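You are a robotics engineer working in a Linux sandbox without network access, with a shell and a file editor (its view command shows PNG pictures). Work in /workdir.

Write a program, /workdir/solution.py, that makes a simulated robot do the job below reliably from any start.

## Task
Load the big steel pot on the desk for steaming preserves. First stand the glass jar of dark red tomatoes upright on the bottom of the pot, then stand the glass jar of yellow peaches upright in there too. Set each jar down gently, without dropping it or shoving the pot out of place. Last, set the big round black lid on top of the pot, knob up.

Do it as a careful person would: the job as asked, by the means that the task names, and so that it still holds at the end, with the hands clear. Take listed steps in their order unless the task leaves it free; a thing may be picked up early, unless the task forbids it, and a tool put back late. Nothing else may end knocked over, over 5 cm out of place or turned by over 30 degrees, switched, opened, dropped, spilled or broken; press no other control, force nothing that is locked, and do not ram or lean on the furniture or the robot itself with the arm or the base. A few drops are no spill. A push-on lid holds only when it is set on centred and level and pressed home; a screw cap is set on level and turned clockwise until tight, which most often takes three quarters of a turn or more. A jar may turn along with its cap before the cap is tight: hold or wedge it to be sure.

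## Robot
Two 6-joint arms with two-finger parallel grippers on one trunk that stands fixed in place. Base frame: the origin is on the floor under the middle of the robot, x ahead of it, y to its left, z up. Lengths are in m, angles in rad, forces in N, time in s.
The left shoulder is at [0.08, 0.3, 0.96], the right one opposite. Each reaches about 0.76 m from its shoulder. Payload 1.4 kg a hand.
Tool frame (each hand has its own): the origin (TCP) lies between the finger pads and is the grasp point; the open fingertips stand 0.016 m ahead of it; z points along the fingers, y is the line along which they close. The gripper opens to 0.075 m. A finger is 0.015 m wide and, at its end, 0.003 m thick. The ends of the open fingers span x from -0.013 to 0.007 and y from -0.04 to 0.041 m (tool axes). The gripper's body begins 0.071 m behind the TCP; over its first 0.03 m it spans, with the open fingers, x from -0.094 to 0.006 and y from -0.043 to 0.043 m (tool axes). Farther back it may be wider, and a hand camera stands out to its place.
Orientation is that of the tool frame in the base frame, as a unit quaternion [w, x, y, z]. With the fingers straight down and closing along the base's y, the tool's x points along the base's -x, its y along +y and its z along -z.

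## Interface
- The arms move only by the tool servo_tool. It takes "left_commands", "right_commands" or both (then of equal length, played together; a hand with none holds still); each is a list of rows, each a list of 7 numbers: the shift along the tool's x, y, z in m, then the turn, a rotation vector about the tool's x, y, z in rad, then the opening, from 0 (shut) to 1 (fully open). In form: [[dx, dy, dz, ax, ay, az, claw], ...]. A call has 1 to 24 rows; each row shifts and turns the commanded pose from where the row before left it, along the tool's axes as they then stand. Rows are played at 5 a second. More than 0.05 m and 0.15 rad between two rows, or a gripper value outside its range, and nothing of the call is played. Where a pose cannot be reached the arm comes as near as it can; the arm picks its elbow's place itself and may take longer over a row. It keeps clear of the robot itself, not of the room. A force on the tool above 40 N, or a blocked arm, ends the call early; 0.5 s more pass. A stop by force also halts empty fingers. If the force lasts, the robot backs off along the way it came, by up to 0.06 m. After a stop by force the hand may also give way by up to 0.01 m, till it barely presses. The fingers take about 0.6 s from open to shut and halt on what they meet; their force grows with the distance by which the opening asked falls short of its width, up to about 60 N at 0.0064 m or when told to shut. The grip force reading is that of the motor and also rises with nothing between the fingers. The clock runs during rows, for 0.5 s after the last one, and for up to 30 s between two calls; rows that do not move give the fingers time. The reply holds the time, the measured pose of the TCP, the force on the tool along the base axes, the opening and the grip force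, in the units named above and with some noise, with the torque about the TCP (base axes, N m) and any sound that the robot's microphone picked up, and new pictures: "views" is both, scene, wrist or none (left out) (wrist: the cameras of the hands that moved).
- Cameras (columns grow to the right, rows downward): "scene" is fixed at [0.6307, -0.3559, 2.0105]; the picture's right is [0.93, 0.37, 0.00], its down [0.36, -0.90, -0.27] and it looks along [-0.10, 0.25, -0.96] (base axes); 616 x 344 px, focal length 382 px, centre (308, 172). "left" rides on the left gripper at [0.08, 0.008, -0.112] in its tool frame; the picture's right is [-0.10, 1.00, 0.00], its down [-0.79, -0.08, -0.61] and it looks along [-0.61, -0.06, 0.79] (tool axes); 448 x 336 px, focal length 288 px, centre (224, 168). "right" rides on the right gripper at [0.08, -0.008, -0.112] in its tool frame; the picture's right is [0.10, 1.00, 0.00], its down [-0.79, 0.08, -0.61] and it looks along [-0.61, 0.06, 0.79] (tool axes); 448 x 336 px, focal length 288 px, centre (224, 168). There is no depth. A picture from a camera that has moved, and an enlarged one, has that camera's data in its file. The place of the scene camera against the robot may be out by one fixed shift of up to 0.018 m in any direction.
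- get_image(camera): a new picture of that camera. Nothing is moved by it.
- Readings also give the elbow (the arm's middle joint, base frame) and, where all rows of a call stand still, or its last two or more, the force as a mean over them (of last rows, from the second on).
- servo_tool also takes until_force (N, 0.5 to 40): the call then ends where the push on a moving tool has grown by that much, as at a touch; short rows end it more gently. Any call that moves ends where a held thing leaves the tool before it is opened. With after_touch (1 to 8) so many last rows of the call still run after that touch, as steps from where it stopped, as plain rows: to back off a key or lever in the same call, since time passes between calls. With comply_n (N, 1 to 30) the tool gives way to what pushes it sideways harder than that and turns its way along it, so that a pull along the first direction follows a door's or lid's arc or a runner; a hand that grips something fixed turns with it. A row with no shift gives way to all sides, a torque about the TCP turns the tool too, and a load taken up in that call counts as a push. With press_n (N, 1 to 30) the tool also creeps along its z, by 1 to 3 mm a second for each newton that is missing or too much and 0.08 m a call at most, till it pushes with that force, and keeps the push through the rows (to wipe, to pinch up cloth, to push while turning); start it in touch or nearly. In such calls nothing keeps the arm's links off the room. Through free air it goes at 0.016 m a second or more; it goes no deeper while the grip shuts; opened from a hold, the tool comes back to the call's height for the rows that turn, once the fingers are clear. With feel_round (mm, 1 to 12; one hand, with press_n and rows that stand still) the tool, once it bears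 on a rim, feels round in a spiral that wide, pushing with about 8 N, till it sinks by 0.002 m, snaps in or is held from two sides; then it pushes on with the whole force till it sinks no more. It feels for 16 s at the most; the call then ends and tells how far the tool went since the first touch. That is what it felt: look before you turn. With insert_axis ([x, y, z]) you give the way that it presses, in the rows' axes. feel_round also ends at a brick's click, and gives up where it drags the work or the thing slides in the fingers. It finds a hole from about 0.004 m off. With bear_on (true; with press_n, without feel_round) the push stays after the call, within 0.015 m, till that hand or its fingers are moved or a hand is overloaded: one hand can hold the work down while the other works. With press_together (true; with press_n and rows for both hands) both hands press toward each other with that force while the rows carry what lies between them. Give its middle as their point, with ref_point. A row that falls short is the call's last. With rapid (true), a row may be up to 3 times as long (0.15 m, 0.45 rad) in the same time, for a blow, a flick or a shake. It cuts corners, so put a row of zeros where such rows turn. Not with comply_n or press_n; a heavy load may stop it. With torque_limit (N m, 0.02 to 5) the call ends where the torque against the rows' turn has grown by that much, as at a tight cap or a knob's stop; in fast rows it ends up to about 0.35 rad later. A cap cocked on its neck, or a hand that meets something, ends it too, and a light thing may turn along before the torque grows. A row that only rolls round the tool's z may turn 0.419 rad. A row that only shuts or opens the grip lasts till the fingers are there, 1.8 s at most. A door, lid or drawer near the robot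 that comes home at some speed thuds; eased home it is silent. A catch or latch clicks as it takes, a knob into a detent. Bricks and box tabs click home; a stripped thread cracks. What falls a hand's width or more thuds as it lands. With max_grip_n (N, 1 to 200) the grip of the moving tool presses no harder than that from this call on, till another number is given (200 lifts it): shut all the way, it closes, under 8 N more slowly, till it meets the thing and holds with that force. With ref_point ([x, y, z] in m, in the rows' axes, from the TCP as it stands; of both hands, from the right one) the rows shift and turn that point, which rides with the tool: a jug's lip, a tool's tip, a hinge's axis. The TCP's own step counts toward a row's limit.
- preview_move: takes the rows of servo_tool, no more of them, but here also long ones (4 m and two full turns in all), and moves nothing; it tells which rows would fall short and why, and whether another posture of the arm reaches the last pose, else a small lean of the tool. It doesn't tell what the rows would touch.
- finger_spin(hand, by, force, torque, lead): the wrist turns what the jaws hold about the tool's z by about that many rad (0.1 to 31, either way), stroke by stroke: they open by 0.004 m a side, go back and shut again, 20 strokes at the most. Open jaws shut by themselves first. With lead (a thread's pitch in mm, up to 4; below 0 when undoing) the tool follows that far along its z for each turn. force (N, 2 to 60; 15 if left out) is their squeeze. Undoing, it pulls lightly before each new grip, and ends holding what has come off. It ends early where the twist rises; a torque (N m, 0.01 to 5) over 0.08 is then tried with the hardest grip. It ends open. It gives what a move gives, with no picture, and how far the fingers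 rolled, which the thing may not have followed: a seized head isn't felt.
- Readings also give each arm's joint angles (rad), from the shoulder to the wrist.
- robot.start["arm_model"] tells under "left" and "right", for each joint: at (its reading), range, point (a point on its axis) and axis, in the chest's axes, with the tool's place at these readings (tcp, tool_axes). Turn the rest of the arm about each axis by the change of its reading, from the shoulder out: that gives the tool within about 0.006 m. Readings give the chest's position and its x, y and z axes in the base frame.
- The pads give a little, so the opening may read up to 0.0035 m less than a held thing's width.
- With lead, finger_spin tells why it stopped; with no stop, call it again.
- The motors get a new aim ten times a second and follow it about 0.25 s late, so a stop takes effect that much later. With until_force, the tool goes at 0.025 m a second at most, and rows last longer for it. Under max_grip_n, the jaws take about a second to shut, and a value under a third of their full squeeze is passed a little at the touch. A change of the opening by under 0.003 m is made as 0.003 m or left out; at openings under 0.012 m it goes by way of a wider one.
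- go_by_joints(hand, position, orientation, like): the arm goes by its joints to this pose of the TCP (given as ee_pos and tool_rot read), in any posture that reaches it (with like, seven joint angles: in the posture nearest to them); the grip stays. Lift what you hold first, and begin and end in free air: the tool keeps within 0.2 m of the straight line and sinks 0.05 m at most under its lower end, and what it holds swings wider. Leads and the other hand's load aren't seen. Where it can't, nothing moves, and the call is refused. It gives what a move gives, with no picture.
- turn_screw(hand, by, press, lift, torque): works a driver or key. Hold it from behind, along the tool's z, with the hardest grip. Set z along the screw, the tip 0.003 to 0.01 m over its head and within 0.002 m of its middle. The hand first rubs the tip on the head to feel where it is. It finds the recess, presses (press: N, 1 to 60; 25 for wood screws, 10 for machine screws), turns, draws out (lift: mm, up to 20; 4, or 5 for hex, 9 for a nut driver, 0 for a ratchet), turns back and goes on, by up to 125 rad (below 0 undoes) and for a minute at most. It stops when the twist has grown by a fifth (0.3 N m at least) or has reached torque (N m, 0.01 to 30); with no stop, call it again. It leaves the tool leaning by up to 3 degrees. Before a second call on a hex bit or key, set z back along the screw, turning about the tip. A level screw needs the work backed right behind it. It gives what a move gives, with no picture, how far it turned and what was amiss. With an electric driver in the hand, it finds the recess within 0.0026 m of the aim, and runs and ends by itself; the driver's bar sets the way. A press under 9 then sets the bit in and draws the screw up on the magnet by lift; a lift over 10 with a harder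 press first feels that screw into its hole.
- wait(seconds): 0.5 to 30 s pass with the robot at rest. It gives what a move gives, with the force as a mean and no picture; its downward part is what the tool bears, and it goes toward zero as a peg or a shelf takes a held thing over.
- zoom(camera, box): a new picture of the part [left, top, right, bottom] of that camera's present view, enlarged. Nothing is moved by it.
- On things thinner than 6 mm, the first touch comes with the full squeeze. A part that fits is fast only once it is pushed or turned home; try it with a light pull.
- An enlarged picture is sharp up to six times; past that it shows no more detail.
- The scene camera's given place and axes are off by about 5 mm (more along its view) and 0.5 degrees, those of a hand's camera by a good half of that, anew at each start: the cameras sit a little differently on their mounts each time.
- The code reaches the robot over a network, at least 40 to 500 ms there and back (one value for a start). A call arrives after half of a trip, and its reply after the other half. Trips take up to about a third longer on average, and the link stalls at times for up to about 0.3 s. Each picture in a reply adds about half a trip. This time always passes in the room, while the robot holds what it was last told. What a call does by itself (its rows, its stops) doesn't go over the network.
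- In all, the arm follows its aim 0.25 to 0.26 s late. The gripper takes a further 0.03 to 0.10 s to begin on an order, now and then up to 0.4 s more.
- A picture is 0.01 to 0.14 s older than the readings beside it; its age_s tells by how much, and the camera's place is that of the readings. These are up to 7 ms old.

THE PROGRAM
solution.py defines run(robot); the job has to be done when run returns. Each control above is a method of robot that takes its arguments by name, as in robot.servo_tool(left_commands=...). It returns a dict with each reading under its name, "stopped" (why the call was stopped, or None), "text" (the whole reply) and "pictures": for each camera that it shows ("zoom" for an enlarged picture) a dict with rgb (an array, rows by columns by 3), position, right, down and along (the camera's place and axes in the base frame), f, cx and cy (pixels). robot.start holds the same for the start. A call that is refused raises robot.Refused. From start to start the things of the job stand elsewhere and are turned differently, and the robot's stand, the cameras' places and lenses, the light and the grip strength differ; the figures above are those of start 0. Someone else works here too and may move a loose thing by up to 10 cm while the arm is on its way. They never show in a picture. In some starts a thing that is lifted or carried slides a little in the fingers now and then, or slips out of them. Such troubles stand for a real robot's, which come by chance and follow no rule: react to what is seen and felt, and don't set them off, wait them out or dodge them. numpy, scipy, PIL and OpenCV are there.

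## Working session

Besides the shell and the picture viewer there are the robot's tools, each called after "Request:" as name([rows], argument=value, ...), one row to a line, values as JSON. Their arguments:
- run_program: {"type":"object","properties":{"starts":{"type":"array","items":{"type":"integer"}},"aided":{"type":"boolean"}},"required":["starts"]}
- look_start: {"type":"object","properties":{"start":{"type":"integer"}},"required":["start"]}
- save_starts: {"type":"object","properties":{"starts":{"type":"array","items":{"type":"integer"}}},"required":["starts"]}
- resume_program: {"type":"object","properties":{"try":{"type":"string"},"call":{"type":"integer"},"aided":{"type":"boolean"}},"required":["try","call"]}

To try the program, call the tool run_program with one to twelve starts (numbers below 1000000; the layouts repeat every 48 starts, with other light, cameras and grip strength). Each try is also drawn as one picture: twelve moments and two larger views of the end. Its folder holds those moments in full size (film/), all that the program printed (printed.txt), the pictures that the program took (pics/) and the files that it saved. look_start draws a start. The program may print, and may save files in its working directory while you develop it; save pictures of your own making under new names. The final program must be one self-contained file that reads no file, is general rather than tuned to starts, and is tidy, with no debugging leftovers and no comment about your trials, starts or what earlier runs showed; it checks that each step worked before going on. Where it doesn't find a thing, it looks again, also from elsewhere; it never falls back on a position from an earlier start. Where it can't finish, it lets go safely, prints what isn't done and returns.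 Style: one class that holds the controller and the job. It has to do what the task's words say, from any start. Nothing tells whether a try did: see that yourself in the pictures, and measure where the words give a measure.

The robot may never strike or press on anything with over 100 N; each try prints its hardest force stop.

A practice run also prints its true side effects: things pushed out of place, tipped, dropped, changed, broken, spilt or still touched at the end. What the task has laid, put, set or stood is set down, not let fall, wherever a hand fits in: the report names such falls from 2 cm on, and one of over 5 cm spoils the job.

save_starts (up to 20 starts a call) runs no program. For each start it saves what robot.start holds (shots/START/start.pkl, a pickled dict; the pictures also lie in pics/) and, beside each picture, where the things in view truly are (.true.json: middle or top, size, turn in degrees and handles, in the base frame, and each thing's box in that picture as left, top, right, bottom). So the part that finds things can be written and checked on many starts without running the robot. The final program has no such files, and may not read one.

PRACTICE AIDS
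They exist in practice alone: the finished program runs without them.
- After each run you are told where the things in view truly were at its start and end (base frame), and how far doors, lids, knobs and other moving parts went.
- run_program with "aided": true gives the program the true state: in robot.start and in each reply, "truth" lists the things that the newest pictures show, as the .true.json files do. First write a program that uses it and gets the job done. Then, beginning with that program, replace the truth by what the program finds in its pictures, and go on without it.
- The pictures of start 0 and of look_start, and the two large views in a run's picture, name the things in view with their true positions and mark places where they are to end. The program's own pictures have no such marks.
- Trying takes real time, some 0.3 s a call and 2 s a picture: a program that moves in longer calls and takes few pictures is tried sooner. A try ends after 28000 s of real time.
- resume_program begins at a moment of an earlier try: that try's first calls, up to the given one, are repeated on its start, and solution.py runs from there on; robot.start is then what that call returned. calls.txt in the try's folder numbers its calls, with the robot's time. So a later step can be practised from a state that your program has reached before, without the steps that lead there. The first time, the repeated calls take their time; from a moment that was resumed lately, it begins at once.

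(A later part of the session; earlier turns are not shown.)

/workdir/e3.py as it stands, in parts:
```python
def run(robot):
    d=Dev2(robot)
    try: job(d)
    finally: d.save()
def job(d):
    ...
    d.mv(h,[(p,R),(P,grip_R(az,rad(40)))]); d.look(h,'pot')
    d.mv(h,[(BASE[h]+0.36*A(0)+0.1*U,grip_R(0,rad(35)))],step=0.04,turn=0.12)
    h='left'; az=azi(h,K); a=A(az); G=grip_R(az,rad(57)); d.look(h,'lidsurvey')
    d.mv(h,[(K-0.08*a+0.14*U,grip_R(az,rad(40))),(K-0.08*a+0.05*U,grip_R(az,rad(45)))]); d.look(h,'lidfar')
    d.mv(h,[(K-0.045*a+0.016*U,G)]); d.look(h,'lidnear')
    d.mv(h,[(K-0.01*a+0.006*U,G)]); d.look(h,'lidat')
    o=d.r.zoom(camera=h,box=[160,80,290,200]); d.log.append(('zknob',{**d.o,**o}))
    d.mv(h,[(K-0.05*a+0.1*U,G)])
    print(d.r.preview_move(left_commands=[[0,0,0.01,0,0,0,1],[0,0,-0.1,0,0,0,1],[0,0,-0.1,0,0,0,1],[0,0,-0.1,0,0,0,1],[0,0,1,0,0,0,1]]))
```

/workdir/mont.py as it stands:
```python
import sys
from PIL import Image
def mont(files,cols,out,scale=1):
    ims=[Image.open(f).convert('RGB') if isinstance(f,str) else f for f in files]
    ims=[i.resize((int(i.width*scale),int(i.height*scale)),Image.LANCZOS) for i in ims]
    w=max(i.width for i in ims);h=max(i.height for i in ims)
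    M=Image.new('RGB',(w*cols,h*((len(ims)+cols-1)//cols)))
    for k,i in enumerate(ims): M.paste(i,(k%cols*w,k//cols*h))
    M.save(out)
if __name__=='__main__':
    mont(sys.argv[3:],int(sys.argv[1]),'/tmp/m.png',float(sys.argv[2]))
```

Request:
run_program(starts=[1,3,6,10,19,24,31,32], aided=true)

```text
start 1: the program ran to its end; ended at 44 s after 32 calls; force stops 0; side effects: none; picture: runs/010_start1/film.png
truly, at the start (base frame, m): preserving jar middle [0.424, -0.474, 0.82], turned 96.0 degrees; stock pot top [0.58, -0.071, 0.759], turned -94.0 degrees; preserving jar middle [0.555, -0.333, 0.82], turned 36.0 degrees; stock pot lid middle [0.555, 0.309, 0.787], turned -16.0 degrees; steel stock pot middle [0.58, -0.071, 0.865], turned -94.0 degrees; paper towel roll middle [0.81, 0.475, 0.895], turned 0.0 degrees
truly, at the end (base frame, m): preserving jar middle [0.424, -0.474, 0.82], turned 96.0 degrees; stock pot top [0.58, -0.071, 0.759], turned -94.0 degrees; preserving jar middle [0.555, -0.333, 0.82], turned 36.0 degrees; stock pot lid middle [0.555, 0.309, 0.787], turned -16.0 degrees; steel stock pot middle [0.58, -0.071, 0.865], turned -94.0 degrees; paper towel roll middle [0.81, 0.475, 0.895], turned 0.0 degrees; filament spool middle [0.745, 0.574, 0.996], turned 0.0 degrees
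.   5.] ff [ -3. -12.  12. -10.  -4.  -1.] W5 -0.79 F [-9.0, -5.3, -6.9] 0.0749
       pot filament spool [0.745, 0.574, 0.996] 90;
 t32.6 miss [-2.1 -0.1 -0.4] [-0.1  0.3  0.2] dq [  3.   9. -10.  -3.  -3.  -0.] ff [  3.  12. -12. -10.  -4.   4.] W5 -0.32 F [1.5, 0.1, -0.3] 0.0749
       lidsurvey filament spool [0.745, 0.574, 0.996] 90;
 t35.8 miss [-3.  -1.  -2.9] [ 0.2  0.3 -0.2] dq [ -0. -13.  -0.   5.   5.  -1.] ff [  3. -12. -12.  10.   4.  -4.] W5 0.37 F [2.5, 0.0, 2.8] 0.0749
       lidfar filament spool [0.745, 0.574, 0.996] 90;
 t38.1 miss [-3.6  0.4 -3.3] [-0.   0.7 -0. ] dq [ -1. -12.  -4.  14.   2.   5.] ff [ -3. -12. -12.  10.   4.   4.] W5 0.82 F [-0.6, -1.4, 3.5] 0.0749
       lidnear filament spool [0.745, 0.574, 0.996] 90;
 t40.1 miss [1.  0.3 0.6] [-0.  0. -0.] dq [  4. -12.   7.  -4.  -5.   4.] ff [  3. -12.  12. -10.  -4.   4.] W5 -0.25 F [-5.3, -0.3, 2.4] 0.0749
       lidat filament spool [0.745, 0.574, 0.996] 90;       lidat mains adapter [0.986, 0.32, 0.803] 0;
 t43.2 miss [-1.9 -1.6 -1.4] [ 0.   0.5 -0.1] dq [ -1.  10. -11.   0.  -2.   3.] ff [  3.  12. -12. -10.  -4.   4.] W5 0.02 F [4.1, -0.7, -2.8] 0.0749
{'stopped': None, 'text': 'left hand would fall short: row 5 (row 5: the arm is stretched; short by 0.387 m and 0.0 rad; no clear posture reaches the last pose from here)', 'left hand would fall short': 'row 5 (row 5: the arm is stretched; short by 0.387 m and 0.0 rad; no clear posture reaches the last pose from here)', 'truth': [{'name': 'preserving jar', 'centre': [0.424, -0.474, 0.82], 'size': [0.082, 0.082, 0.13], 'yaw': 96.0, 'tilt': 0, 'foot_top_z': [0.755, 0.885]}, {'name': 'stock pot', 'top': [0.58, -0.071, 0.759], 'size': [0.205, 0.205], 'yaw': -94.0}, {'name': 'preserving jar', 'centre': [0.555, -0.333, 0.82], 'size': [0.082, 0.082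, 0.13], 'yaw': 36.0, 'tilt': 0, 'foot_top_z': [0.755, 0.885]}, {'name': 'stock pot lid', 'centre': [0.555, 0.309, 0.787], 'size': [0.302, 0.302, 0.065], 'yaw': -16.0, 'tilt': 0, 'foot_top_z': [0.755, 0.82], 'handles': [[0.555, 0.309, 0.814]]}, {'name': 'steel stock pot', 'centre': [0.58, -0.071, 0.865], 'size': [0.292, 0.36, 0.22], 'yaw': -94.0, 'tilt': 0, 'foot_top_z': [0.755, 0.975]}, {'name': 'paper towel roll', 'centre': [0.81, 0.475, 0.895], 'size': [0.11, 0.107, 0.28], 'yaw': 0.0, 'tilt': 0, 'foot_top_z': [0.755, 1.035]}, {'name': 'filament spool', 'centre': [0.745, 0.574, 0.996], 'size': [0.196, 0.196, 0.064], 'yaw': 0.0, 'tilt': 90, 'foot_top_z': [0.898, 1.094]}], 'pictures': {}}

start 3: the program ran to its end; ended at 34 s after 32 calls; force stops 0; side effects: none; picture: runs/010_start3/film.png
truly, at the start (base frame, m): preserving jar middle [0.489, -0.485, 0.82], turned -152.0 degrees; stock pot top [0.664, -0.113, 0.759], turned -91.0 degrees; preserving jar middle [0.657, -0.475, 0.82], turned -173.0 degrees; stock pot lid middle [0.649, 0.259, 0.787], turned -100.0 degrees; steel stock pot middle [0.664, -0.113, 0.865], turned -91.0 degrees
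truly, at the end (base frame, m): preserving jar middle [0.489, -0.485, 0.82], turned -152.0 degrees; stock pot top [0.664, -0.113, 0.759], turned -91.0 degrees; preserving jar middle [0.657, -0.475, 0.82], turned -173.0 degrees; stock pot lid middle [0.649, 0.259, 0.787], turned -100.0 degrees; steel stock pot middle [0.664, -0.113, 0.865], turned -91.0 degrees; paper towel roll middle [0.91, 0.475, 0.895], turned 0.0 degrees; filament spool middle [0.845, 0.574, 0.996], turned 0.0 degrees
 -2.  -4.] ff [ -3. -12.  12. -10.  -4.  -4.] W5 -0.74 F [-8.8, -3.4, -7.6] 0.075

 t25.8 miss [-3.6  0.6 -0.8] [-0.   0.3  0.1] dq [ 5.  3. -3. -5. -5.  4.] ff [  3.  12. -12. -10.  -4.   4.] W5 -0.46 F [1.6, 0.1, -1.2] 0.075

 t29.0 miss [-1.1 -1.4 -1.7] [-0.1  0.5 -0.3] dq [  1.  -8. -16.  20.   0.  -3.] ff [  3. -12. -12.  10.   4.  -4.] W5 1.45 F [1.9, 0.4, 2.7] 0.075
       lidfar paper towel roll [0.91, 0.475, 0.895] 0;       lidfar filament spool [0.845, 0.574, 0.996] 90;
 t30.6 miss [-2.1  1.9 -2.1] [0.1 0.6 0.2] dq [ -0. -13. -10.  20.  -2.  -0.] ff [ -3. -12. -12.  10.  -4.   0.] W5 1.14 F [-3.4, 0.0, 3.7] 0.075
       lidnear paper towel roll [0.91, 0.475, 0.895] 0;       lidnear filament spool [0.845, 0.574, 0.996] 90;
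 t32.0 miss [ 2.9 -1.5  2.6] [ 0.1 -0.6 -0.1] dq [ -0. -10.   5. -10.   6.   1.] ff [  3. -12.  12.  -4.   4.  -0.] W5 -0.57 F [-8.9, 2.1, 3.4] 0.075
       lidat paper towel roll [0.91, 0.475, 0.895] 0;       lidat filament spool [0.845, 0.574, 0.996] 90;
 t34.0 miss [-2.3  0.8 -3. ] [-0.1  0.1  0. ] dq [ -1.  10.   3. -21.   2.   4.] ff [ -3.  12. -12. -10.   4.   4.] W5 -1.17 F [6.7, -0.3, -1.1] 0.075
{'stopped': None, 'text': 'left hand would fall short: row 5 (row 5: the arm is stretched; short by 0.5 m and 0.0 rad; no clear posture reaches the last pose from here)', 'left hand would fall short': 'row 5 (row 5: the arm is stretched; short by 0.5 m and 0.0 rad; no clear posture reaches the last pose from here)', 'truth': [{'name': 'preserving jar', 'centre': [0.489, -0.485, 0.82], 'size': [0.082, 0.082, 0.13], 'yaw': -152.0, 'tilt': 0, 'foot_top_z': [0.755, 0.885]}, {'name': 'stock pot', 'top': [0.664, -0.113, 0.759], 'size': [0.205, 0.205], 'yaw': -91.0}, {'name': 'preserving jar', 'centre': [0.657, -0.475, 0.82], 'size': [0.082, 0.082, 0.13], 'yaw': -173.0, 'tilt': 0, 'foot_top_z': [0.755, 0.885]}, {'name': 'stock pot lid', 'centre': [0.649, 0.259, 0.787], 'size': [0.302, 0.302, 0.065], 'yaw': -100.0, 'tilt': 0, 'foot_top_z': [0.755, 0.82], 'handles': [[0.649, 0.259, 0.814]]}, {'name': 'steel stock pot', 'centre': [0.664, -0.113, 0.865], 'size': [0.292, 0.36, 0.22], 'yaw': -91.0, 'tilt': 0, 'foot_top_z': [0.755, 0.975]}, {'name': 'paper towel roll', 'centre': [0.91, 0.475, 0.895], 'size': [0.11, 0.107, 0.28], 'yaw': 0.0, 'tilt': 0, 'foot_top_z': [0.755, 1.035]}, {'name': 'filament spool', 'centre': [0.845, 0.574, 0.996], 'size': [0.196, 0.196, 0.064], 'yaw': 0.0, 'tilt': 90, 'foot_top_z': [0.898, 1.094]}], 'pictures': {}}

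start 6: the program crashed; ended at 7 s after 3 calls; force stops 0; side effects: none; picture: runs/010_start6/film.png
truly, at the start (base frame, m): preserving jar middle [0.408, -0.536, 0.82], turned -159.0 degrees; stock pot top [0.529, -0.163, 0.759], turned 107.0 degrees; preserving jar middle [0.57, -0.449, 0.82], turned -83.0 degrees; stock pot lid middle [0.562, 0.27, 0.787], turned -84.0 degrees; steel stock pot middle [0.529, -0.163, 0.865], turned 107.0 degrees; filament spool middle [0.745, 0.524, 0.996], turned 0.0 degrees; paper towel roll middle [0.81, 0.425, 0.895], turned 0.0 degrees
truly, at the end (base frame, m): preserving jar middle [0.408, -0.536, 0.82], turned -159.0 degrees; stock pot top [0.529, -0.163, 0.759], turned 107.0 degrees; preserving jar middle [0.57, -0.449, 0.82], turned -83.0 degrees; stock pot lid middle [0.562, 0.27, 0.787], turned -84.0 degrees; steel stock pot middle [0.529, -0.163, 0.865], turned 107.0 degrees; filament spool middle [0.745, 0.524, 0.996], turned 0.0 degrees; filament printer door middle [0.495, 0.767, 1.099], turned to 0.0 degrees (shut 0.0, open 100.0)
truly, parts that move: filament printer door turns from 0 (shut) to 100 (open) degrees: 0 at the start, 0 to 0 on the way, 0 at the end
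 t2.6 miss [ 0.2 -0.  -0.5] [-0.  -0.2 -0.1] dq [-3. -3.  6.  3.  3.  5.] ff [-3. -0. -0. 10.  4.  4.] W5 0.38 F [2.5, 1.2, 2.5] 0.075
 t6.8 miss [0.8 0.8 0.1] [-0.1 -0.2  0.2] dq [-1. -3.  4.  7. -2. -4.] ff [-3. -0. -0. 10. -4. -4.] W5 0.79 F [-0.5, -0.8, 1.2] 0.075
Traceback (most recent call last):
  File "solution.py", line 122, in run
    try: job(d)
         ~~~^^^
  File "solution.py", line 134, in job
    d.look('scene','scene'); d.zm(C+0.11*U,0.19,'zpot'); d.zm(K-0.05*U,0.19,'zlid')
    ~~~~~~^^^^^^^^^^^^^^^^^
  File "solution.py", line 72, in look
    if 'centre' in t and t['centre'] not in [u.get('centre') for u in s.r.start['truth']]: print('      ',tag,t['name'],t['centre'],t['tilt'],end=';')
                                                                                                                                    ~^^^^^^^^
KeyError: 'tilt'

start 10: the program crashed; ended at 7 s after 3 calls; force stops 0; side effects: none; picture: runs/010_start10/film.png
truly, at the start (base frame, m): preserving jar middle [0.41, -0.459, 0.82], turned -101.0 degrees; stock pot top [0.608, -0.135, 0.759], turned -73.0 degrees; preserving jar middle [0.614, -0.476, 0.82], turned -84.0 degrees; stock pot lid middle [0.628, 0.291, 0.787], turned -89.0 degrees; steel stock pot middle [0.608, -0.135, 0.865], turned -73.0 degrees
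truly, at the end (base frame, m): preserving jar middle [0.41, -0.459, 0.82], turned -101.0 degrees; stock pot top [0.608, -0.135, 0.759], turned -73.0 degrees; preserving jar middle [0.614, -0.476, 0.82], turned -84.0 degrees; stock pot lid middle [0.628, 0.291, 0.787], turned -89.0 degrees; steel stock pot middle [0.608, -0.135, 0.865], turned -73.0 degrees; filament printer door middle [0.545, 0.767, 1.099], turned to 0.0 degrees (shut 0.0, open 100.0)
truly, parts that move: filament printer door turns from 0 (shut) to 100 (open) degrees: 0 at the start, 0 to 0 on the way, 0 at the end
 t2.6 miss [ 0.7 -0.1 -0.2] [ 0.3 -0.3  0.4] dq [-8. -4.  7.  1.  6. -4.] ff [-3. -0. -0. 10. -4.  4.] W5 0.07 F [-2.7, -1.4, -2.7] 0.075
 t6.4 miss [ 1. -1.  0.] [-0.2 -0.  -0. ] dq [ 5. -9. 11.  6.  2. -4.] ff [  3. -12.  12.  10.   4.  -4.] W5 0.74 F [-2.1, 4.5, -3.3] 0.075
Traceback (most recent call last):
  File "solution.py", line 122, in run
    try: job(d)
         ~~~^^^
  File "solution.py", line 134, in job
    d.look('scene','scene'); d.zm(C+0.11*U,0.19,'zpot'); d.zm(K-0.05*U,0.19,'zlid')
    ~~~~~~^^^^^^^^^^^^^^^^^
  File "solution.py", line 72, in look
    if 'centre' in t and t['centre'] not in [u.get('centre') for u in s.r.start['truth']]: print('      ',tag,t['name'],t['centre'],t['tilt'],end=';')
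                                                                                                                                    ~^^^^^^^^
KeyError: 'tilt'

start 19: the program crashed; ended at 22 s after 23 calls; force stops 0; side effects: none; picture: runs/010_start19/film.png
truly, at the start (base frame, m): preserving jar middle [0.433, -0.455, 0.82], turned 81.0 degrees; stock pot top [0.467, -0.13, 0.759], turned -81.0 degrees; preserving jar middle [0.556, -0.381, 0.82], turned -36.0 degrees; stock pot lid middle [0.56, 0.283, 0.787], turned 101.0 degrees; steel stock pot middle [0.467, -0.13, 0.865], turned -81.0 degrees; filament spool middle [0.745, 0.524, 0.996], turned 0.0 degrees; paper towel roll middle [0.81, 0.425, 0.895], turned 0.0 degrees
truly, at the end (base frame, m): preserving jar middle [0.433, -0.455, 0.82], turned 81.0 degrees; stock pot top [0.467, -0.13, 0.759], turned -81.0 degrees; preserving jar middle [0.556, -0.381, 0.82], turned -36.0 degrees; stock pot lid middle [0.56, 0.283, 0.787], turned 101.0 degrees; steel stock pot middle [0.467, -0.13, 0.865], turned -81.0 degrees; filament spool middle [0.745, 0.524, 0.996], turned 0.0 degrees; filament printer door middle [0.495, 0.767, 1.099], turned to 0.0 degrees (shut 0.0, open 100.0)
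truly, parts that move: filament printer door turns from 0 (shut) to 100 (open) degrees: 0 at the start, 0 to 0 on the way, 0 at the end
 t2.6 miss [ 0.6 -2.6  0.5] [-0.1 -0.4  0.2] dq [-12.  -4.   4.   4.   8.  -7.] ff [-3. -0. -1. 10.  4.  4.] W5 0.50 F [-4.5, -2.7, -3.0] 0.075
 t6.5 miss [ 1.   1.4 -0.5] [-0.1 -0.3  0.1] dq [ 1. -6.  8.  1. -2. -1.] ff [-3.  2. -2. 10. -4. -4.] W5 0.17 F [2.8, -1.8, 1.6] 0.075

 t8.8 miss [ 0.6  1.6 -0.8] [0.1 0.2 0.1] dq [ 2. -9. 11. -9. -5.  6.] ff [ -3. -12.  12. -10.  -4.   4.] W5 -1.45 F [-4.3, 0.4, -1.1] 0.075

 t10.8 miss [-4.8  0.1 -3.4] [ 0.1  0.3 -0.1] dq [ -3. -23.   7.   7.  -1.   1.] ff [  3. -12. -12.  10.  -4.   4.] W5 0.52 F [-1.8, 2.3, -0.4] 0.075

 t11.9 miss [-2.9 -0.4 -2.2] [-0.   0.4  0. ] dq [ -8. -14.  -4.  10.   6.  -9.] ff [ -3. -12. -12.  10.   4.  -4.] W5 0.57 F [-0.9, -0.1, 3.7] 0.075

 t13.4 miss [2.5 0.6 3.6] [-0.3 -0.1  0.2] dq [ 4. 16. -2. -4. -2. -5.] ff [ -3.  12.  12. -10.   4.  -4.] W5 -0.21 F [-0.8, -0.4, -3.8] 0.075
 t15.3 miss [-1.4  0.4 -2.6] [-0.1  0.4 -0.1] dq [ -1. -10.  -7.  10.  -8.   5.] ff [ -3. -12. -12.  10.  -4.   4.] W5 0.76 F [0.5, -0.8, 3.1] 0.075

 t16.4 miss [-2.  -0.4 -2.7] [-0.1  0.4  0. ] dq [  2. -11.  -6.  11.  -4.   1.] ff [  3. -12. -12.  10.  -4.   4.] W5 0.64 F [-2.1, 1.5, 1.4] 0.075

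 t17.7 miss [-0.8  1.5  0.6] [-0.  -0.1  0.1] dq [  1.   7.  16. -10.  -4.  -3.] ff [ -3.  12.  12. -10.  -2.  -4.] W5 -0.60 F [-1.3, 0.2, -4.2] 0.075
 t20.5 miss [-0.6 -1.6  2.5] [-0.  -0.5  0.2] dq [ -7.  -9.  12.  -9.   6. -12.] ff [ -3.  -0.  12. -10.   4.  -4.] W5 -0.74 F [-0.8, -1.9, -1.3] 0.075

 t22.1 miss [ 1.9  0.1 -2.8] [-0.2  0.3 -0.2] dq [  6.  -2.  12. -14.  -2.  -1.] ff [  3. -12.  12. -10.   4.  -4.] W5 -1.40 F [-6.2, 0.4, -5.2] 0.075
Traceback (most recent call last):
  File "solution.py", line 122, in run
    try: job(d)
         ~~~^^^
  File "solution.py", line 147, in job
    h='left'; az=azi(h,K); a=A(az); G=grip_R(az,rad(57)); d.look(h,'lidsurvey')
                                                          ~~~~~~^^^^^^^^^^^^^^^
  File "solution.py", line 72, in look
    if 'centre' in t and t['centre'] not in [u.get('centre') for u in s.r.start['truth']]: print('      ',tag,t['name'],t['centre'],t['tilt'],end=';')
                                                                                                                                    ~^^^^^^^^
KeyError: 'tilt'

start 24: the program crashed; ended at 6 s after 3 calls; force stops 0; side effects: none; picture: runs/010_start24/film.png
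truly, at the start (base frame, m): preserving jar middle [0.419, -0.486, 0.82], turned 115.0 degrees; preserving jar middle [0.566, -0.595, 0.82], turned -26.0 degrees; stock pot lid middle [0.544, 0.234, 0.787], turned -81.0 degrees; steel stock pot middle [0.52, -0.166, 0.865], turned 177.0 degrees; filament spool middle [0.745, 0.474, 0.996], turned 0.0 degrees; paper towel roll middle [0.81, 0.375, 0.895], turned 0.0 degrees
truly, at the end (base frame, m): preserving jar middle [0.419, -0.486, 0.82], turned 115.0 degrees; preserving jar middle [0.566, -0.595, 0.82], turned -26.0 degrees; stock pot lid middle [0.544, 0.234, 0.787], turned -81.0 degrees; steel stock pot middle [0.52, -0.166, 0.865], turned 177.0 degrees; filament printer door middle [0.495, 0.717, 1.099], turned to 0.0 degrees (shut 0.0, open 100.0); filament spool middle [0.745, 0.474, 0.996], turned 0.0 degrees
truly, parts that move: filament printer door turns from 0 (shut) to 100 (open) degrees: 0 at the start, 0 to 0 on the way, 0 at the end
 t2.6 miss [ 1.  -1.2  0. ] [-0.1 -0.4  0.2] dq [-7. -3.  5.  2.  6. -3.] ff [-3. -0. -0. 10.  4.  4.] W5 0.24 F [-3.0, -0.6, -3.8] 0.075
 t5.9 miss [ 1.4 -1.1  0.6] [-0.3 -0.1 -0.2] dq [  6. -10.  10.   5.  -2.  -0.] ff [  3. -12.  12.  10.   3.  -4.] W5 0.59 F [-2.2, 3.4, -3.8] 0.075
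Traceback (most recent call last):
  File "solution.py", line 122, in run
    try: job(d)
         ~~~^^^
  File "solution.py", line 134, in job
    d.look('scene','scene'); d.zm(C+0.11*U,0.19,'zpot'); d.zm(K-0.05*U,0.19,'zlid')
    ~~~~~~^^^^^^^^^^^^^^^^^
  File "solution.py", line 72, in look
    if 'centre' in t and t['centre'] not in [u.get('centre') for u in s.r.start['truth']]: print('      ',tag,t['name'],t['centre'],t['tilt'],end=';')
                                                                                                                                    ~^^^^^^^^
KeyError: 'tilt'

start 31: the program ran to its end; ended at 34 s after 32 calls; force stops 0; side effects: none; picture: runs/010_start31/film.png
truly, at the start (base frame, m): preserving jar middle [0.367, -0.523, 0.82], turned -97.0 degrees; stock pot top [0.532, -0.192, 0.759], turned 174.0 degrees; preserving jar middle [0.54, -0.498, 0.82], turned -116.0 degrees; stock pot lid middle [0.496, 0.242, 0.787], turned -172.0 degrees; steel stock pot middle [0.532, -0.192, 0.865], turned 174.0 degrees; paper towel roll middle [0.81, 0.425, 0.895], turned 0.0 degrees
truly, at the end (base frame, m): preserving jar middle [0.396, -0.621, 0.82], turned -108.0 degrees; stock pot top [0.532, -0.192, 0.759], turned 174.0 degrees; preserving jar middle [0.54, -0.498, 0.82], turned -116.0 degrees; stock pot lid middle [0.496, 0.242, 0.787], turned -172.0 degrees; steel stock pot middle [0.532, -0.192, 0.865], turned 174.0 degrees; paper towel roll middle [0.81, 0.425, 0.895], turned 0.0 degrees
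.075
 t24.1 miss [ 0.2  1.4 -0.9] [-0.1  0.2  0.2] dq [ 1. -7.  9. -8.  2. -4.] ff [ -3. -12.  12. -10.   4.  -4.] W5 -0.67 F [-3.9, -1.9, -4.1] 0.075
       pot preserving jar [0.396, -0.621, 0.82] 0;
 t25.7 miss [ 0.   1.3 -0.6] [0.2 0.3 0.2] dq [ 5.  4.  8. -5. -1.  5.] ff [  3.  -0.  12. -10.  -4.   4.] W5 -0.50 F [-3.2, 1.0, -4.8] 0.075
       lidsurvey preserving jar [0.396, -0.621, 0.82] 0;       lidsurvey filament spool [0.745, 0.524, 0.996] 90;
 t28.3 miss [-1.5  0.3 -2.3] [0.3 0.3 0.1] dq [ 1. -9. -8.  9.  2. -4.] ff [  3. -12. -12.  10.  -4.  -4.] W5 0.67 F [0.6, 0.9, 2.7] 0.075
       lidfar preserving jar [0.396, -0.621, 0.82] 0;       lidfar filament spool [0.745, 0.524, 0.996] 90;
 t29.9 miss [-2.  -0.  -2.1] [ 0.   0.3 -0.1] dq [-3. -9. -6.  6.  2. -3.] ff [ -3. -12. -12.  10.   4.  -4.] W5 0.36 F [0.0, -0.7, 3.4] 0.075
       lidnear preserving jar [0.396, -0.621, 0.82] 0;       lidnear filament spool [0.745, 0.524, 0.996] 90;
 t31.3 miss [1.6 0.7 0. ] [0.1 0.2 0.2] dq [-2. -9.  3. -1. -1.  1.] ff [ -3. -12.  12. -10.  -4.   1.] W5 -0.03 F [-3.5, 0.3, 2.6] 0.075
       lidat preserving jar [0.396, -0.621, 0.82] 0;
 t33.4 miss [-2.9 -0.5 -3. ] [ 0.1  0.9 -0.1] dq [ 0. 12.  1.  6.  3. -1.] ff [  2.  12.  -0. -10.   4.   0.] W5 0.33 F [1.8, -0.8, -5.0] 0.075
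{'stopped': None, 'text': 'left hand would fall short: row 5 (row 5: the arm is stretched; short by 0.329 m and 0.0 rad; no clear posture reaches the last pose from here)', 'left hand would fall short': 'row 5 (row 5: the arm is stretched; short by 0.329 m and 0.0 rad; no clear posture reaches the last pose from here)', 'truth': [{'name': 'preserving jar', 'centre': [0.396, -0.621, 0.82], 'size': [0.082, 0.082, 0.13], 'yaw': -108.0, 'tilt': 0, 'foot_top_z': [0.755, 0.885]}, {'name': 'stock pot', 'top': [0.532, -0.192, 0.759], 'size': [0.205, 0.205], 'yaw': 174.0}, {'name': 'preserving jar', 'centre': [0.54, -0.498, 0.82], 'size': [0.082, 0.082, 0.13], 'yaw': -116.0, 'tilt': 0, 'foot_top_z': [0.755, 0.885]}, {'name': 'stock pot lid', 'centre': [0.496, 0.242, 0.787], 'size': [0.302, 0.302, 0.065], 'yaw': -172.0, 'tilt': 0, 'foot_top_z': [0.755, 0.82], 'handles': [[0.496, 0.242, 0.814]]}, {'name': 'steel stock pot', 'centre': [0.532, -0.192, 0.865], 'size': [0.292, 0.36, 0.22], 'yaw': 174.0, 'tilt': 0, 'foot_top_z': [0.755, 0.975]}, {'name': 'paper towel roll', 'centre': [0.81, 0.425, 0.895], 'size': [0.11, 0.107, 0.28], 'yaw': 0.0, 'tilt': 0, 'foot_top_z': [0.755, 1.035]}], 'pictures': {}}

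start 32: the program crashed; ended at 23 s after 23 calls; force stops 0; side effects: none; picture: runs/010_start32/film.png
truly, at the start (base frame, m): preserving jar middle [0.423, -0.541, 0.82], turned 134.0 degrees; stock pot top [0.523, -0.234, 0.759], turned 92.0 degrees; preserving jar middle [0.585, -0.45, 0.82], turned 167.0 degrees; stock pot lid middle [0.627, 0.178, 0.787], turned -178.0 degrees; steel stock pot middle [0.523, -0.234, 0.865], turned 92.0 degrees; filament spool middle [0.795, 0.474, 0.996], turned 0.0 degrees
truly, at the end (base frame, m): preserving jar middle [0.423, -0.541, 0.82], turned 134.0 degrees; stock pot top [0.524, -0.234, 0.759], turned 92.0 degrees; preserving jar middle [0.585, -0.45, 0.82], turned 167.0 degrees; stock pot lid middle [0.627, 0.178, 0.787], turned -178.0 degrees; steel stock pot middle [0.524, -0.234, 0.865], turned 92.0 degrees; filament printer door middle [0.545, 0.717, 1.099], turned to 0.0 degrees (shut 0.0, open 100.0); filament spool middle [0.795, 0.474, 0.996], turned 0.0 degrees
truly, parts that move: filament printer door turns from 0 (shut) to 100 (open) degrees: 0 at the start, 0 to 0 on the way, 0 at the end
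.1 -0.1 -0.1] dq [ -4. -10.  17.   1.   1.  -2.] ff [-3. -0. -0. 10.  1. -3.] W5 0.10 F [-1.9, 2.3, -3.7] 0.0751

 t9.3 miss [ 0.9  0.7 -1. ] [0.1 0.3 0. ] dq [ 0. -5.  6. -6. -5.  6.] ff [ -3. -12.  12. -10.  -4.   4.] W5 -0.95 F [1.9, -1.3, 2.3] 0.0751

 t11.4 miss [-1.4  0.9 -2.7] [-0.   0.3  0.1] dq [  4. -12.  -3.   5.  -6.   1.] ff [  3. -12. -12.  10.  -4.   3.] W5 0.36 F [-1.2, 1.3, 1.6] 0.0751

 t12.5 miss [-1.9  1.3 -2.2] [ 0.4  0.3 -0.2] dq [  3. -13.  -6.  13.  -6.   1.] ff [  3. -12. -12.  10.  -4.  -4.] W5 0.74 F [-0.4, 0.7, 2.9] 0.0751

 t14.1 miss [-0.7  0.9  1.3] [ 0.  -0.2 -0.1] dq [ 4.  5. 14. -7. -5.  7.] ff [  3.  12.  12. -10.  -4.   4.] W5 -0.41 F [0.7, -0.7, -4.0] 0.0751
 t16.5 miss [ 7.8 -6.1 20. ] [-1.1 -3.4 -0.5] dq [-10. -36. -27. -14.  -8.   4.] ff [ -3. -12. -12.  10.  -4.   4.] W5 -0.91 F [-3.1, -2.4, 8.1] 0.0747

 t17.7 miss [ 6.2 -8.2 23.2] [-1.3 -3.9 -0.9] dq [-13. -42. -17. -27.  -9.   4.] ff [ -3. -12. -12.  10.  -4.   3.] W5 -1.49 F [-6.1, -2.0, 5.2] 0.0747
       jar1near steel stock pot [0.524, -0.234, 0.865] 0;
 t18.8 miss [-0.5  2.7 -5.2] [0.  0.6 0.1] dq [  3.   4.  16. -14.  -9.   5.] ff [ -3.  -0.   7. -10.  -4.   4.] W5 -0.80 F [-2.9, 0.0, -2.5] 0.0751
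 t21.6 miss [-3.3  0.4 -1.3] [-0.2  0.1  0. ] dq [  1.   2.   6. -10.  -0.  -2.] ff [ -3.  12.  -7. -10.   4.  -4.] W5 -0.84 F [-2.5, -2.0, -3.6] 0.0751
       pot steel stock pot [0.524, -0.234, 0.865] 0;
 t22.8 miss [-0.8  0.9 -2.5] [0.1 0.3 0.1] dq [  5. -12.  19. -12.  -3.   4.] ff [  3. -12.  12. -10.  -4.   4.] W5 -1.18 F [-5.9, 1.2, -5.4] 0.0751
       lidsurvey steel stock pot [0.524, -0.234, 0.865] 0;Traceback (most recent call last):
  File "<frozen runpy>", line 203, in _run_module_as_main
  File "<frozen runpy>", line 88, in _run_code
  File "solution.py", line 122, in run
    try: job(d)
         ~~~^^^
  File "solution.py", line 147, in job
    h='left'; az=azi(h,K); a=A(az); G=grip_R(az,rad(57)); d.look(h,'lidsurvey')
                                                          ~~~~~~^^^^^^^^^^^^^^^
  File "solution.py", line 72, in look
    if 'centre' in t and t['centre'] not in [u.get('centre') for u in s.r.start['truth']]: print('      ',tag,t['name'],t['centre'],t['tilt'],end=';')
                                                                                                                                    ~^^^^^^^^
KeyError: 'tilt'
```

```bash
cd /workdir; sed -i "s/t\['centre'\],t\['tilt'\],end/t['centre'],t.get('tilt'),end/" lib.py
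python3 - <<'E'
s=open('e3.py').read()
s=s.replace("def run(robot):\n","def run(robot):\n    import sys; sys.stdout=open('log.txt','w',buffering=1)\n")
s=s[:s.index("    print(d.r.preview")]
open('e3.py','w').write(s)
E
cat lib.py e3.py > solution.py
```

```text
(no output)
```

Request:
run_program(starts=[6,10,19,24,20,13], aided=true)

```text
start 6: the program ran to its end; ended at 36 s after 31 calls; force stops 0; side effects: none; picture: runs/011_start6/film.png
truly, at the start (base frame, m): preserving jar middle [0.408, -0.536, 0.82], turned -159.0 degrees; stock pot top [0.529, -0.163, 0.759], turned 107.0 degrees; preserving jar middle [0.57, -0.449, 0.82], turned -83.0 degrees; stock pot lid middle [0.562, 0.27, 0.787], turned -84.0 degrees; steel stock pot middle [0.529, -0.163, 0.865], turned 107.0 degrees; filament spool middle [0.745, 0.524, 0.996], turned 0.0 degrees; paper towel roll middle [0.81, 0.425, 0.895], turned 0.0 degrees
truly, at the end (base frame, m): preserving jar middle [0.408, -0.536, 0.82], turned -159.0 degrees; stock pot top [0.529, -0.163, 0.759], turned 107.0 degrees; preserving jar middle [0.57, -0.449, 0.82], turned -83.0 degrees; stock pot lid middle [0.562, 0.27, 0.787], turned -84.0 degrees; steel stock pot middle [0.529, -0.163, 0.865], turned 107.0 degrees; paper towel roll middle [0.81, 0.425, 0.895], turned 0.0 degrees; filament spool middle [0.745, 0.524, 0.996], turned 0.0 degrees
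truly, parts that move: filament printer door turns from 0 (shut) to 100 (open) degrees: 0 at the start, 0 to 0 on the way, 0 at the end

start 10: the program ran to its end; ended at 30 s after 31 calls; force stops 0; side effects: none; picture: runs/011_start10/film.png
truly, at the start (base frame, m): preserving jar middle [0.41, -0.459, 0.82], turned -101.0 degrees; stock pot top [0.608, -0.135, 0.759], turned -73.0 degrees; preserving jar middle [0.614, -0.476, 0.82], turned -84.0 degrees; stock pot lid middle [0.628, 0.291, 0.787], turned -89.0 degrees; steel stock pot middle [0.608, -0.135, 0.865], turned -73.0 degrees
truly, at the end (base frame, m): preserving jar middle [0.41, -0.459, 0.82], turned -101.0 degrees; stock pot top [0.608, -0.135, 0.759], turned -73.0 degrees; preserving jar middle [0.614, -0.476, 0.82], turned -84.0 degrees; stock pot lid middle [0.628, 0.291, 0.787], turned -89.0 degrees; steel stock pot middle [0.608, -0.135, 0.865], turned -73.0 degrees; paper towel roll middle [0.86, 0.425, 0.895], turned 0.0 degrees; filament spool middle [0.795, 0.524, 0.996], turned 0.0 degrees
truly, parts that move: filament printer door turns from 0 (shut) to 100 (open) degrees: 0 at the start, 0 to 0 on the way, 0 at the end

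start 19: the program ran to its end; ended at 28 s after 31 calls; force stops 0; side effects: none; picture: runs/011_start19/film.png
truly, at the start (base frame, m): preserving jar middle [0.433, -0.455, 0.82], turned 81.0 degrees; stock pot top [0.467, -0.13, 0.759], turned -81.0 degrees; preserving jar middle [0.556, -0.381, 0.82], turned -36.0 degrees; stock pot lid middle [0.56, 0.283, 0.787], turned 101.0 degrees; steel stock pot middle [0.467, -0.13, 0.865], turned -81.0 degrees; filament spool middle [0.745, 0.524, 0.996], turned 0.0 degrees; paper towel roll middle [0.81, 0.425, 0.895], turned 0.0 degrees
truly, at the end (base frame, m): preserving jar middle [0.433, -0.455, 0.82], turned 81.0 degrees; stock pot top [0.467, -0.13, 0.759], turned -81.0 degrees; preserving jar middle [0.556, -0.381, 0.82], turned -36.0 degrees; stock pot lid middle [0.56, 0.283, 0.787], turned 101.0 degrees; steel stock pot middle [0.467, -0.13, 0.865], turned -81.0 degrees; paper towel roll middle [0.81, 0.425, 0.895], turned 0.0 degrees; filament spool middle [0.745, 0.524, 0.996], turned 0.0 degrees
truly, parts that move: filament printer door turns from 0 (shut) to 100 (open) degrees: 0 at the start, 0 to 0 on the way, 0 at the end

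start 24: the program ran to its end; ended at 32 s after 31 calls; force stops 0; side effects: none; picture: runs/011_start24/film.png
truly, at the start (base frame, m): preserving jar middle [0.419, -0.486, 0.82], turned 115.0 degrees; preserving jar middle [0.566, -0.595, 0.82], turned -26.0 degrees; stock pot lid middle [0.544, 0.234, 0.787], turned -81.0 degrees; steel stock pot middle [0.52, -0.166, 0.865], turned 177.0 degrees; filament spool middle [0.745, 0.474, 0.996], turned 0.0 degrees; paper towel roll middle [0.81, 0.375, 0.895], turned 0.0 degrees
truly, at the end (base frame, m): preserving jar middle [0.419, -0.486, 0.82], turned 115.0 degrees; preserving jar middle [0.566, -0.595, 0.82], turned -26.0 degrees; stock pot lid middle [0.544, 0.234, 0.787], turned -81.0 degrees; steel stock pot middle [0.52, -0.166, 0.865], turned 177.0 degrees; paper towel roll middle [0.81, 0.375, 0.895], turned 0.0 degrees; filament spool middle [0.745, 0.474, 0.996], turned 0.0 degrees
truly, parts that move: filament printer door turns from 0 (shut) to 100 (open) degrees: 0 at the start, 0 to 0 on the way, 0 at the end; filament printer start button slides from 0 (shut) to 5 (open) mm: -0 at the start, -0 to -0 on the way, -0 at the end

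start 20: the program ran to its end; ended at 35 s after 31 calls; force stops 0; side effects: none; picture: runs/011_start20/film.png
truly, at the start (base frame, m): preserving jar middle [0.415, -0.433, 0.82], turned -94.0 degrees; stock pot top [0.614, -0.11, 0.759], turned 78.0 degrees; preserving jar middle [0.593, -0.379, 0.82], turned 126.0 degrees; stock pot lid middle [0.504, 0.25, 0.787], turned 7.0 degrees; steel stock pot middle [0.614, -0.11, 0.865], turned 78.0 degrees
truly, at the end (base frame, m): preserving jar middle [0.415, -0.433, 0.82], turned -94.0 degrees; stock pot top [0.614, -0.11, 0.759], turned 78.0 degrees; preserving jar middle [0.593, -0.379, 0.82], turned 126.0 degrees; stock pot lid middle [0.504, 0.25, 0.787], turned 7.0 degrees; steel stock pot middle [0.614, -0.11, 0.865], turned 78.0 degrees

start 13: the program ran to its end; ended at 31 s after 31 calls; force stops 0; side effects: none; picture: runs/011_start13/film.png
truly, at the start (base frame, m): preserving jar middle [0.445, -0.426, 0.82], turned 161.0 degrees; stock pot top [0.546, -0.14, 0.759], turned 178.0 degrees; preserving jar middle [0.568, -0.559, 0.82], turned 35.0 degrees; stock pot lid middle [0.535, 0.219, 0.787], turned 92.0 degrees; steel stock pot middle [0.546, -0.14, 0.865], turned 178.0 degrees; filament spool middle [0.795, 0.474, 0.996], turned 0.0 degrees
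truly, at the end (base frame, m): preserving jar middle [0.445, -0.426, 0.82], turned 161.0 degrees; stock pot top [0.546, -0.14, 0.759], turned 178.0 degrees; preserving jar middle [0.568, -0.559, 0.82], turned 35.0 degrees; stock pot lid middle [0.535, 0.219, 0.787], turned 92.0 degrees; steel stock pot middle [0.546, -0.14, 0.865], turned 178.0 degrees; filament spool middle [0.795, 0.474, 0.996], turned 0.0 degrees; paper towel roll middle [0.86, 0.375, 0.895], turned 0.0 degrees
truly, parts that move: filament printer door turns from 0 (shut) to 100 (open) degrees: 0 at the start, 0 to 0 on the way, 0 at the end
```

```bash
cd /workdir; ls runs; cat > /tmp/a.py <<'E'
import sys,glob; sys.path.insert(0,'/workdir')
from lib import *
from mont import mont
from PIL import Image
ims=[]
for r in ['010_start3','010_start31','011_start13','011_start24']:
    L=dict(pickle.load(open(f'runs/{r}/log.pkl','rb')))
    for t in ['survey','jar0far','jar1far','jar0near','lidfar']:
        ims.append(Image.fromarray(list(L[t]['pictures'].values())[0]['rgb']))
mont(ims,5,'/tmp/m.png',0.85)
E
python3 /tmp/a.py
```

```text
004_start24
005_start2
008_start2
009_start2
010_start1
010_start10
010_start19
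010_start24
010_start3
010_start31
010_start32
010_start6
011_start10
011_start13
011_start19
011_start20
011_start24
011_start6
```

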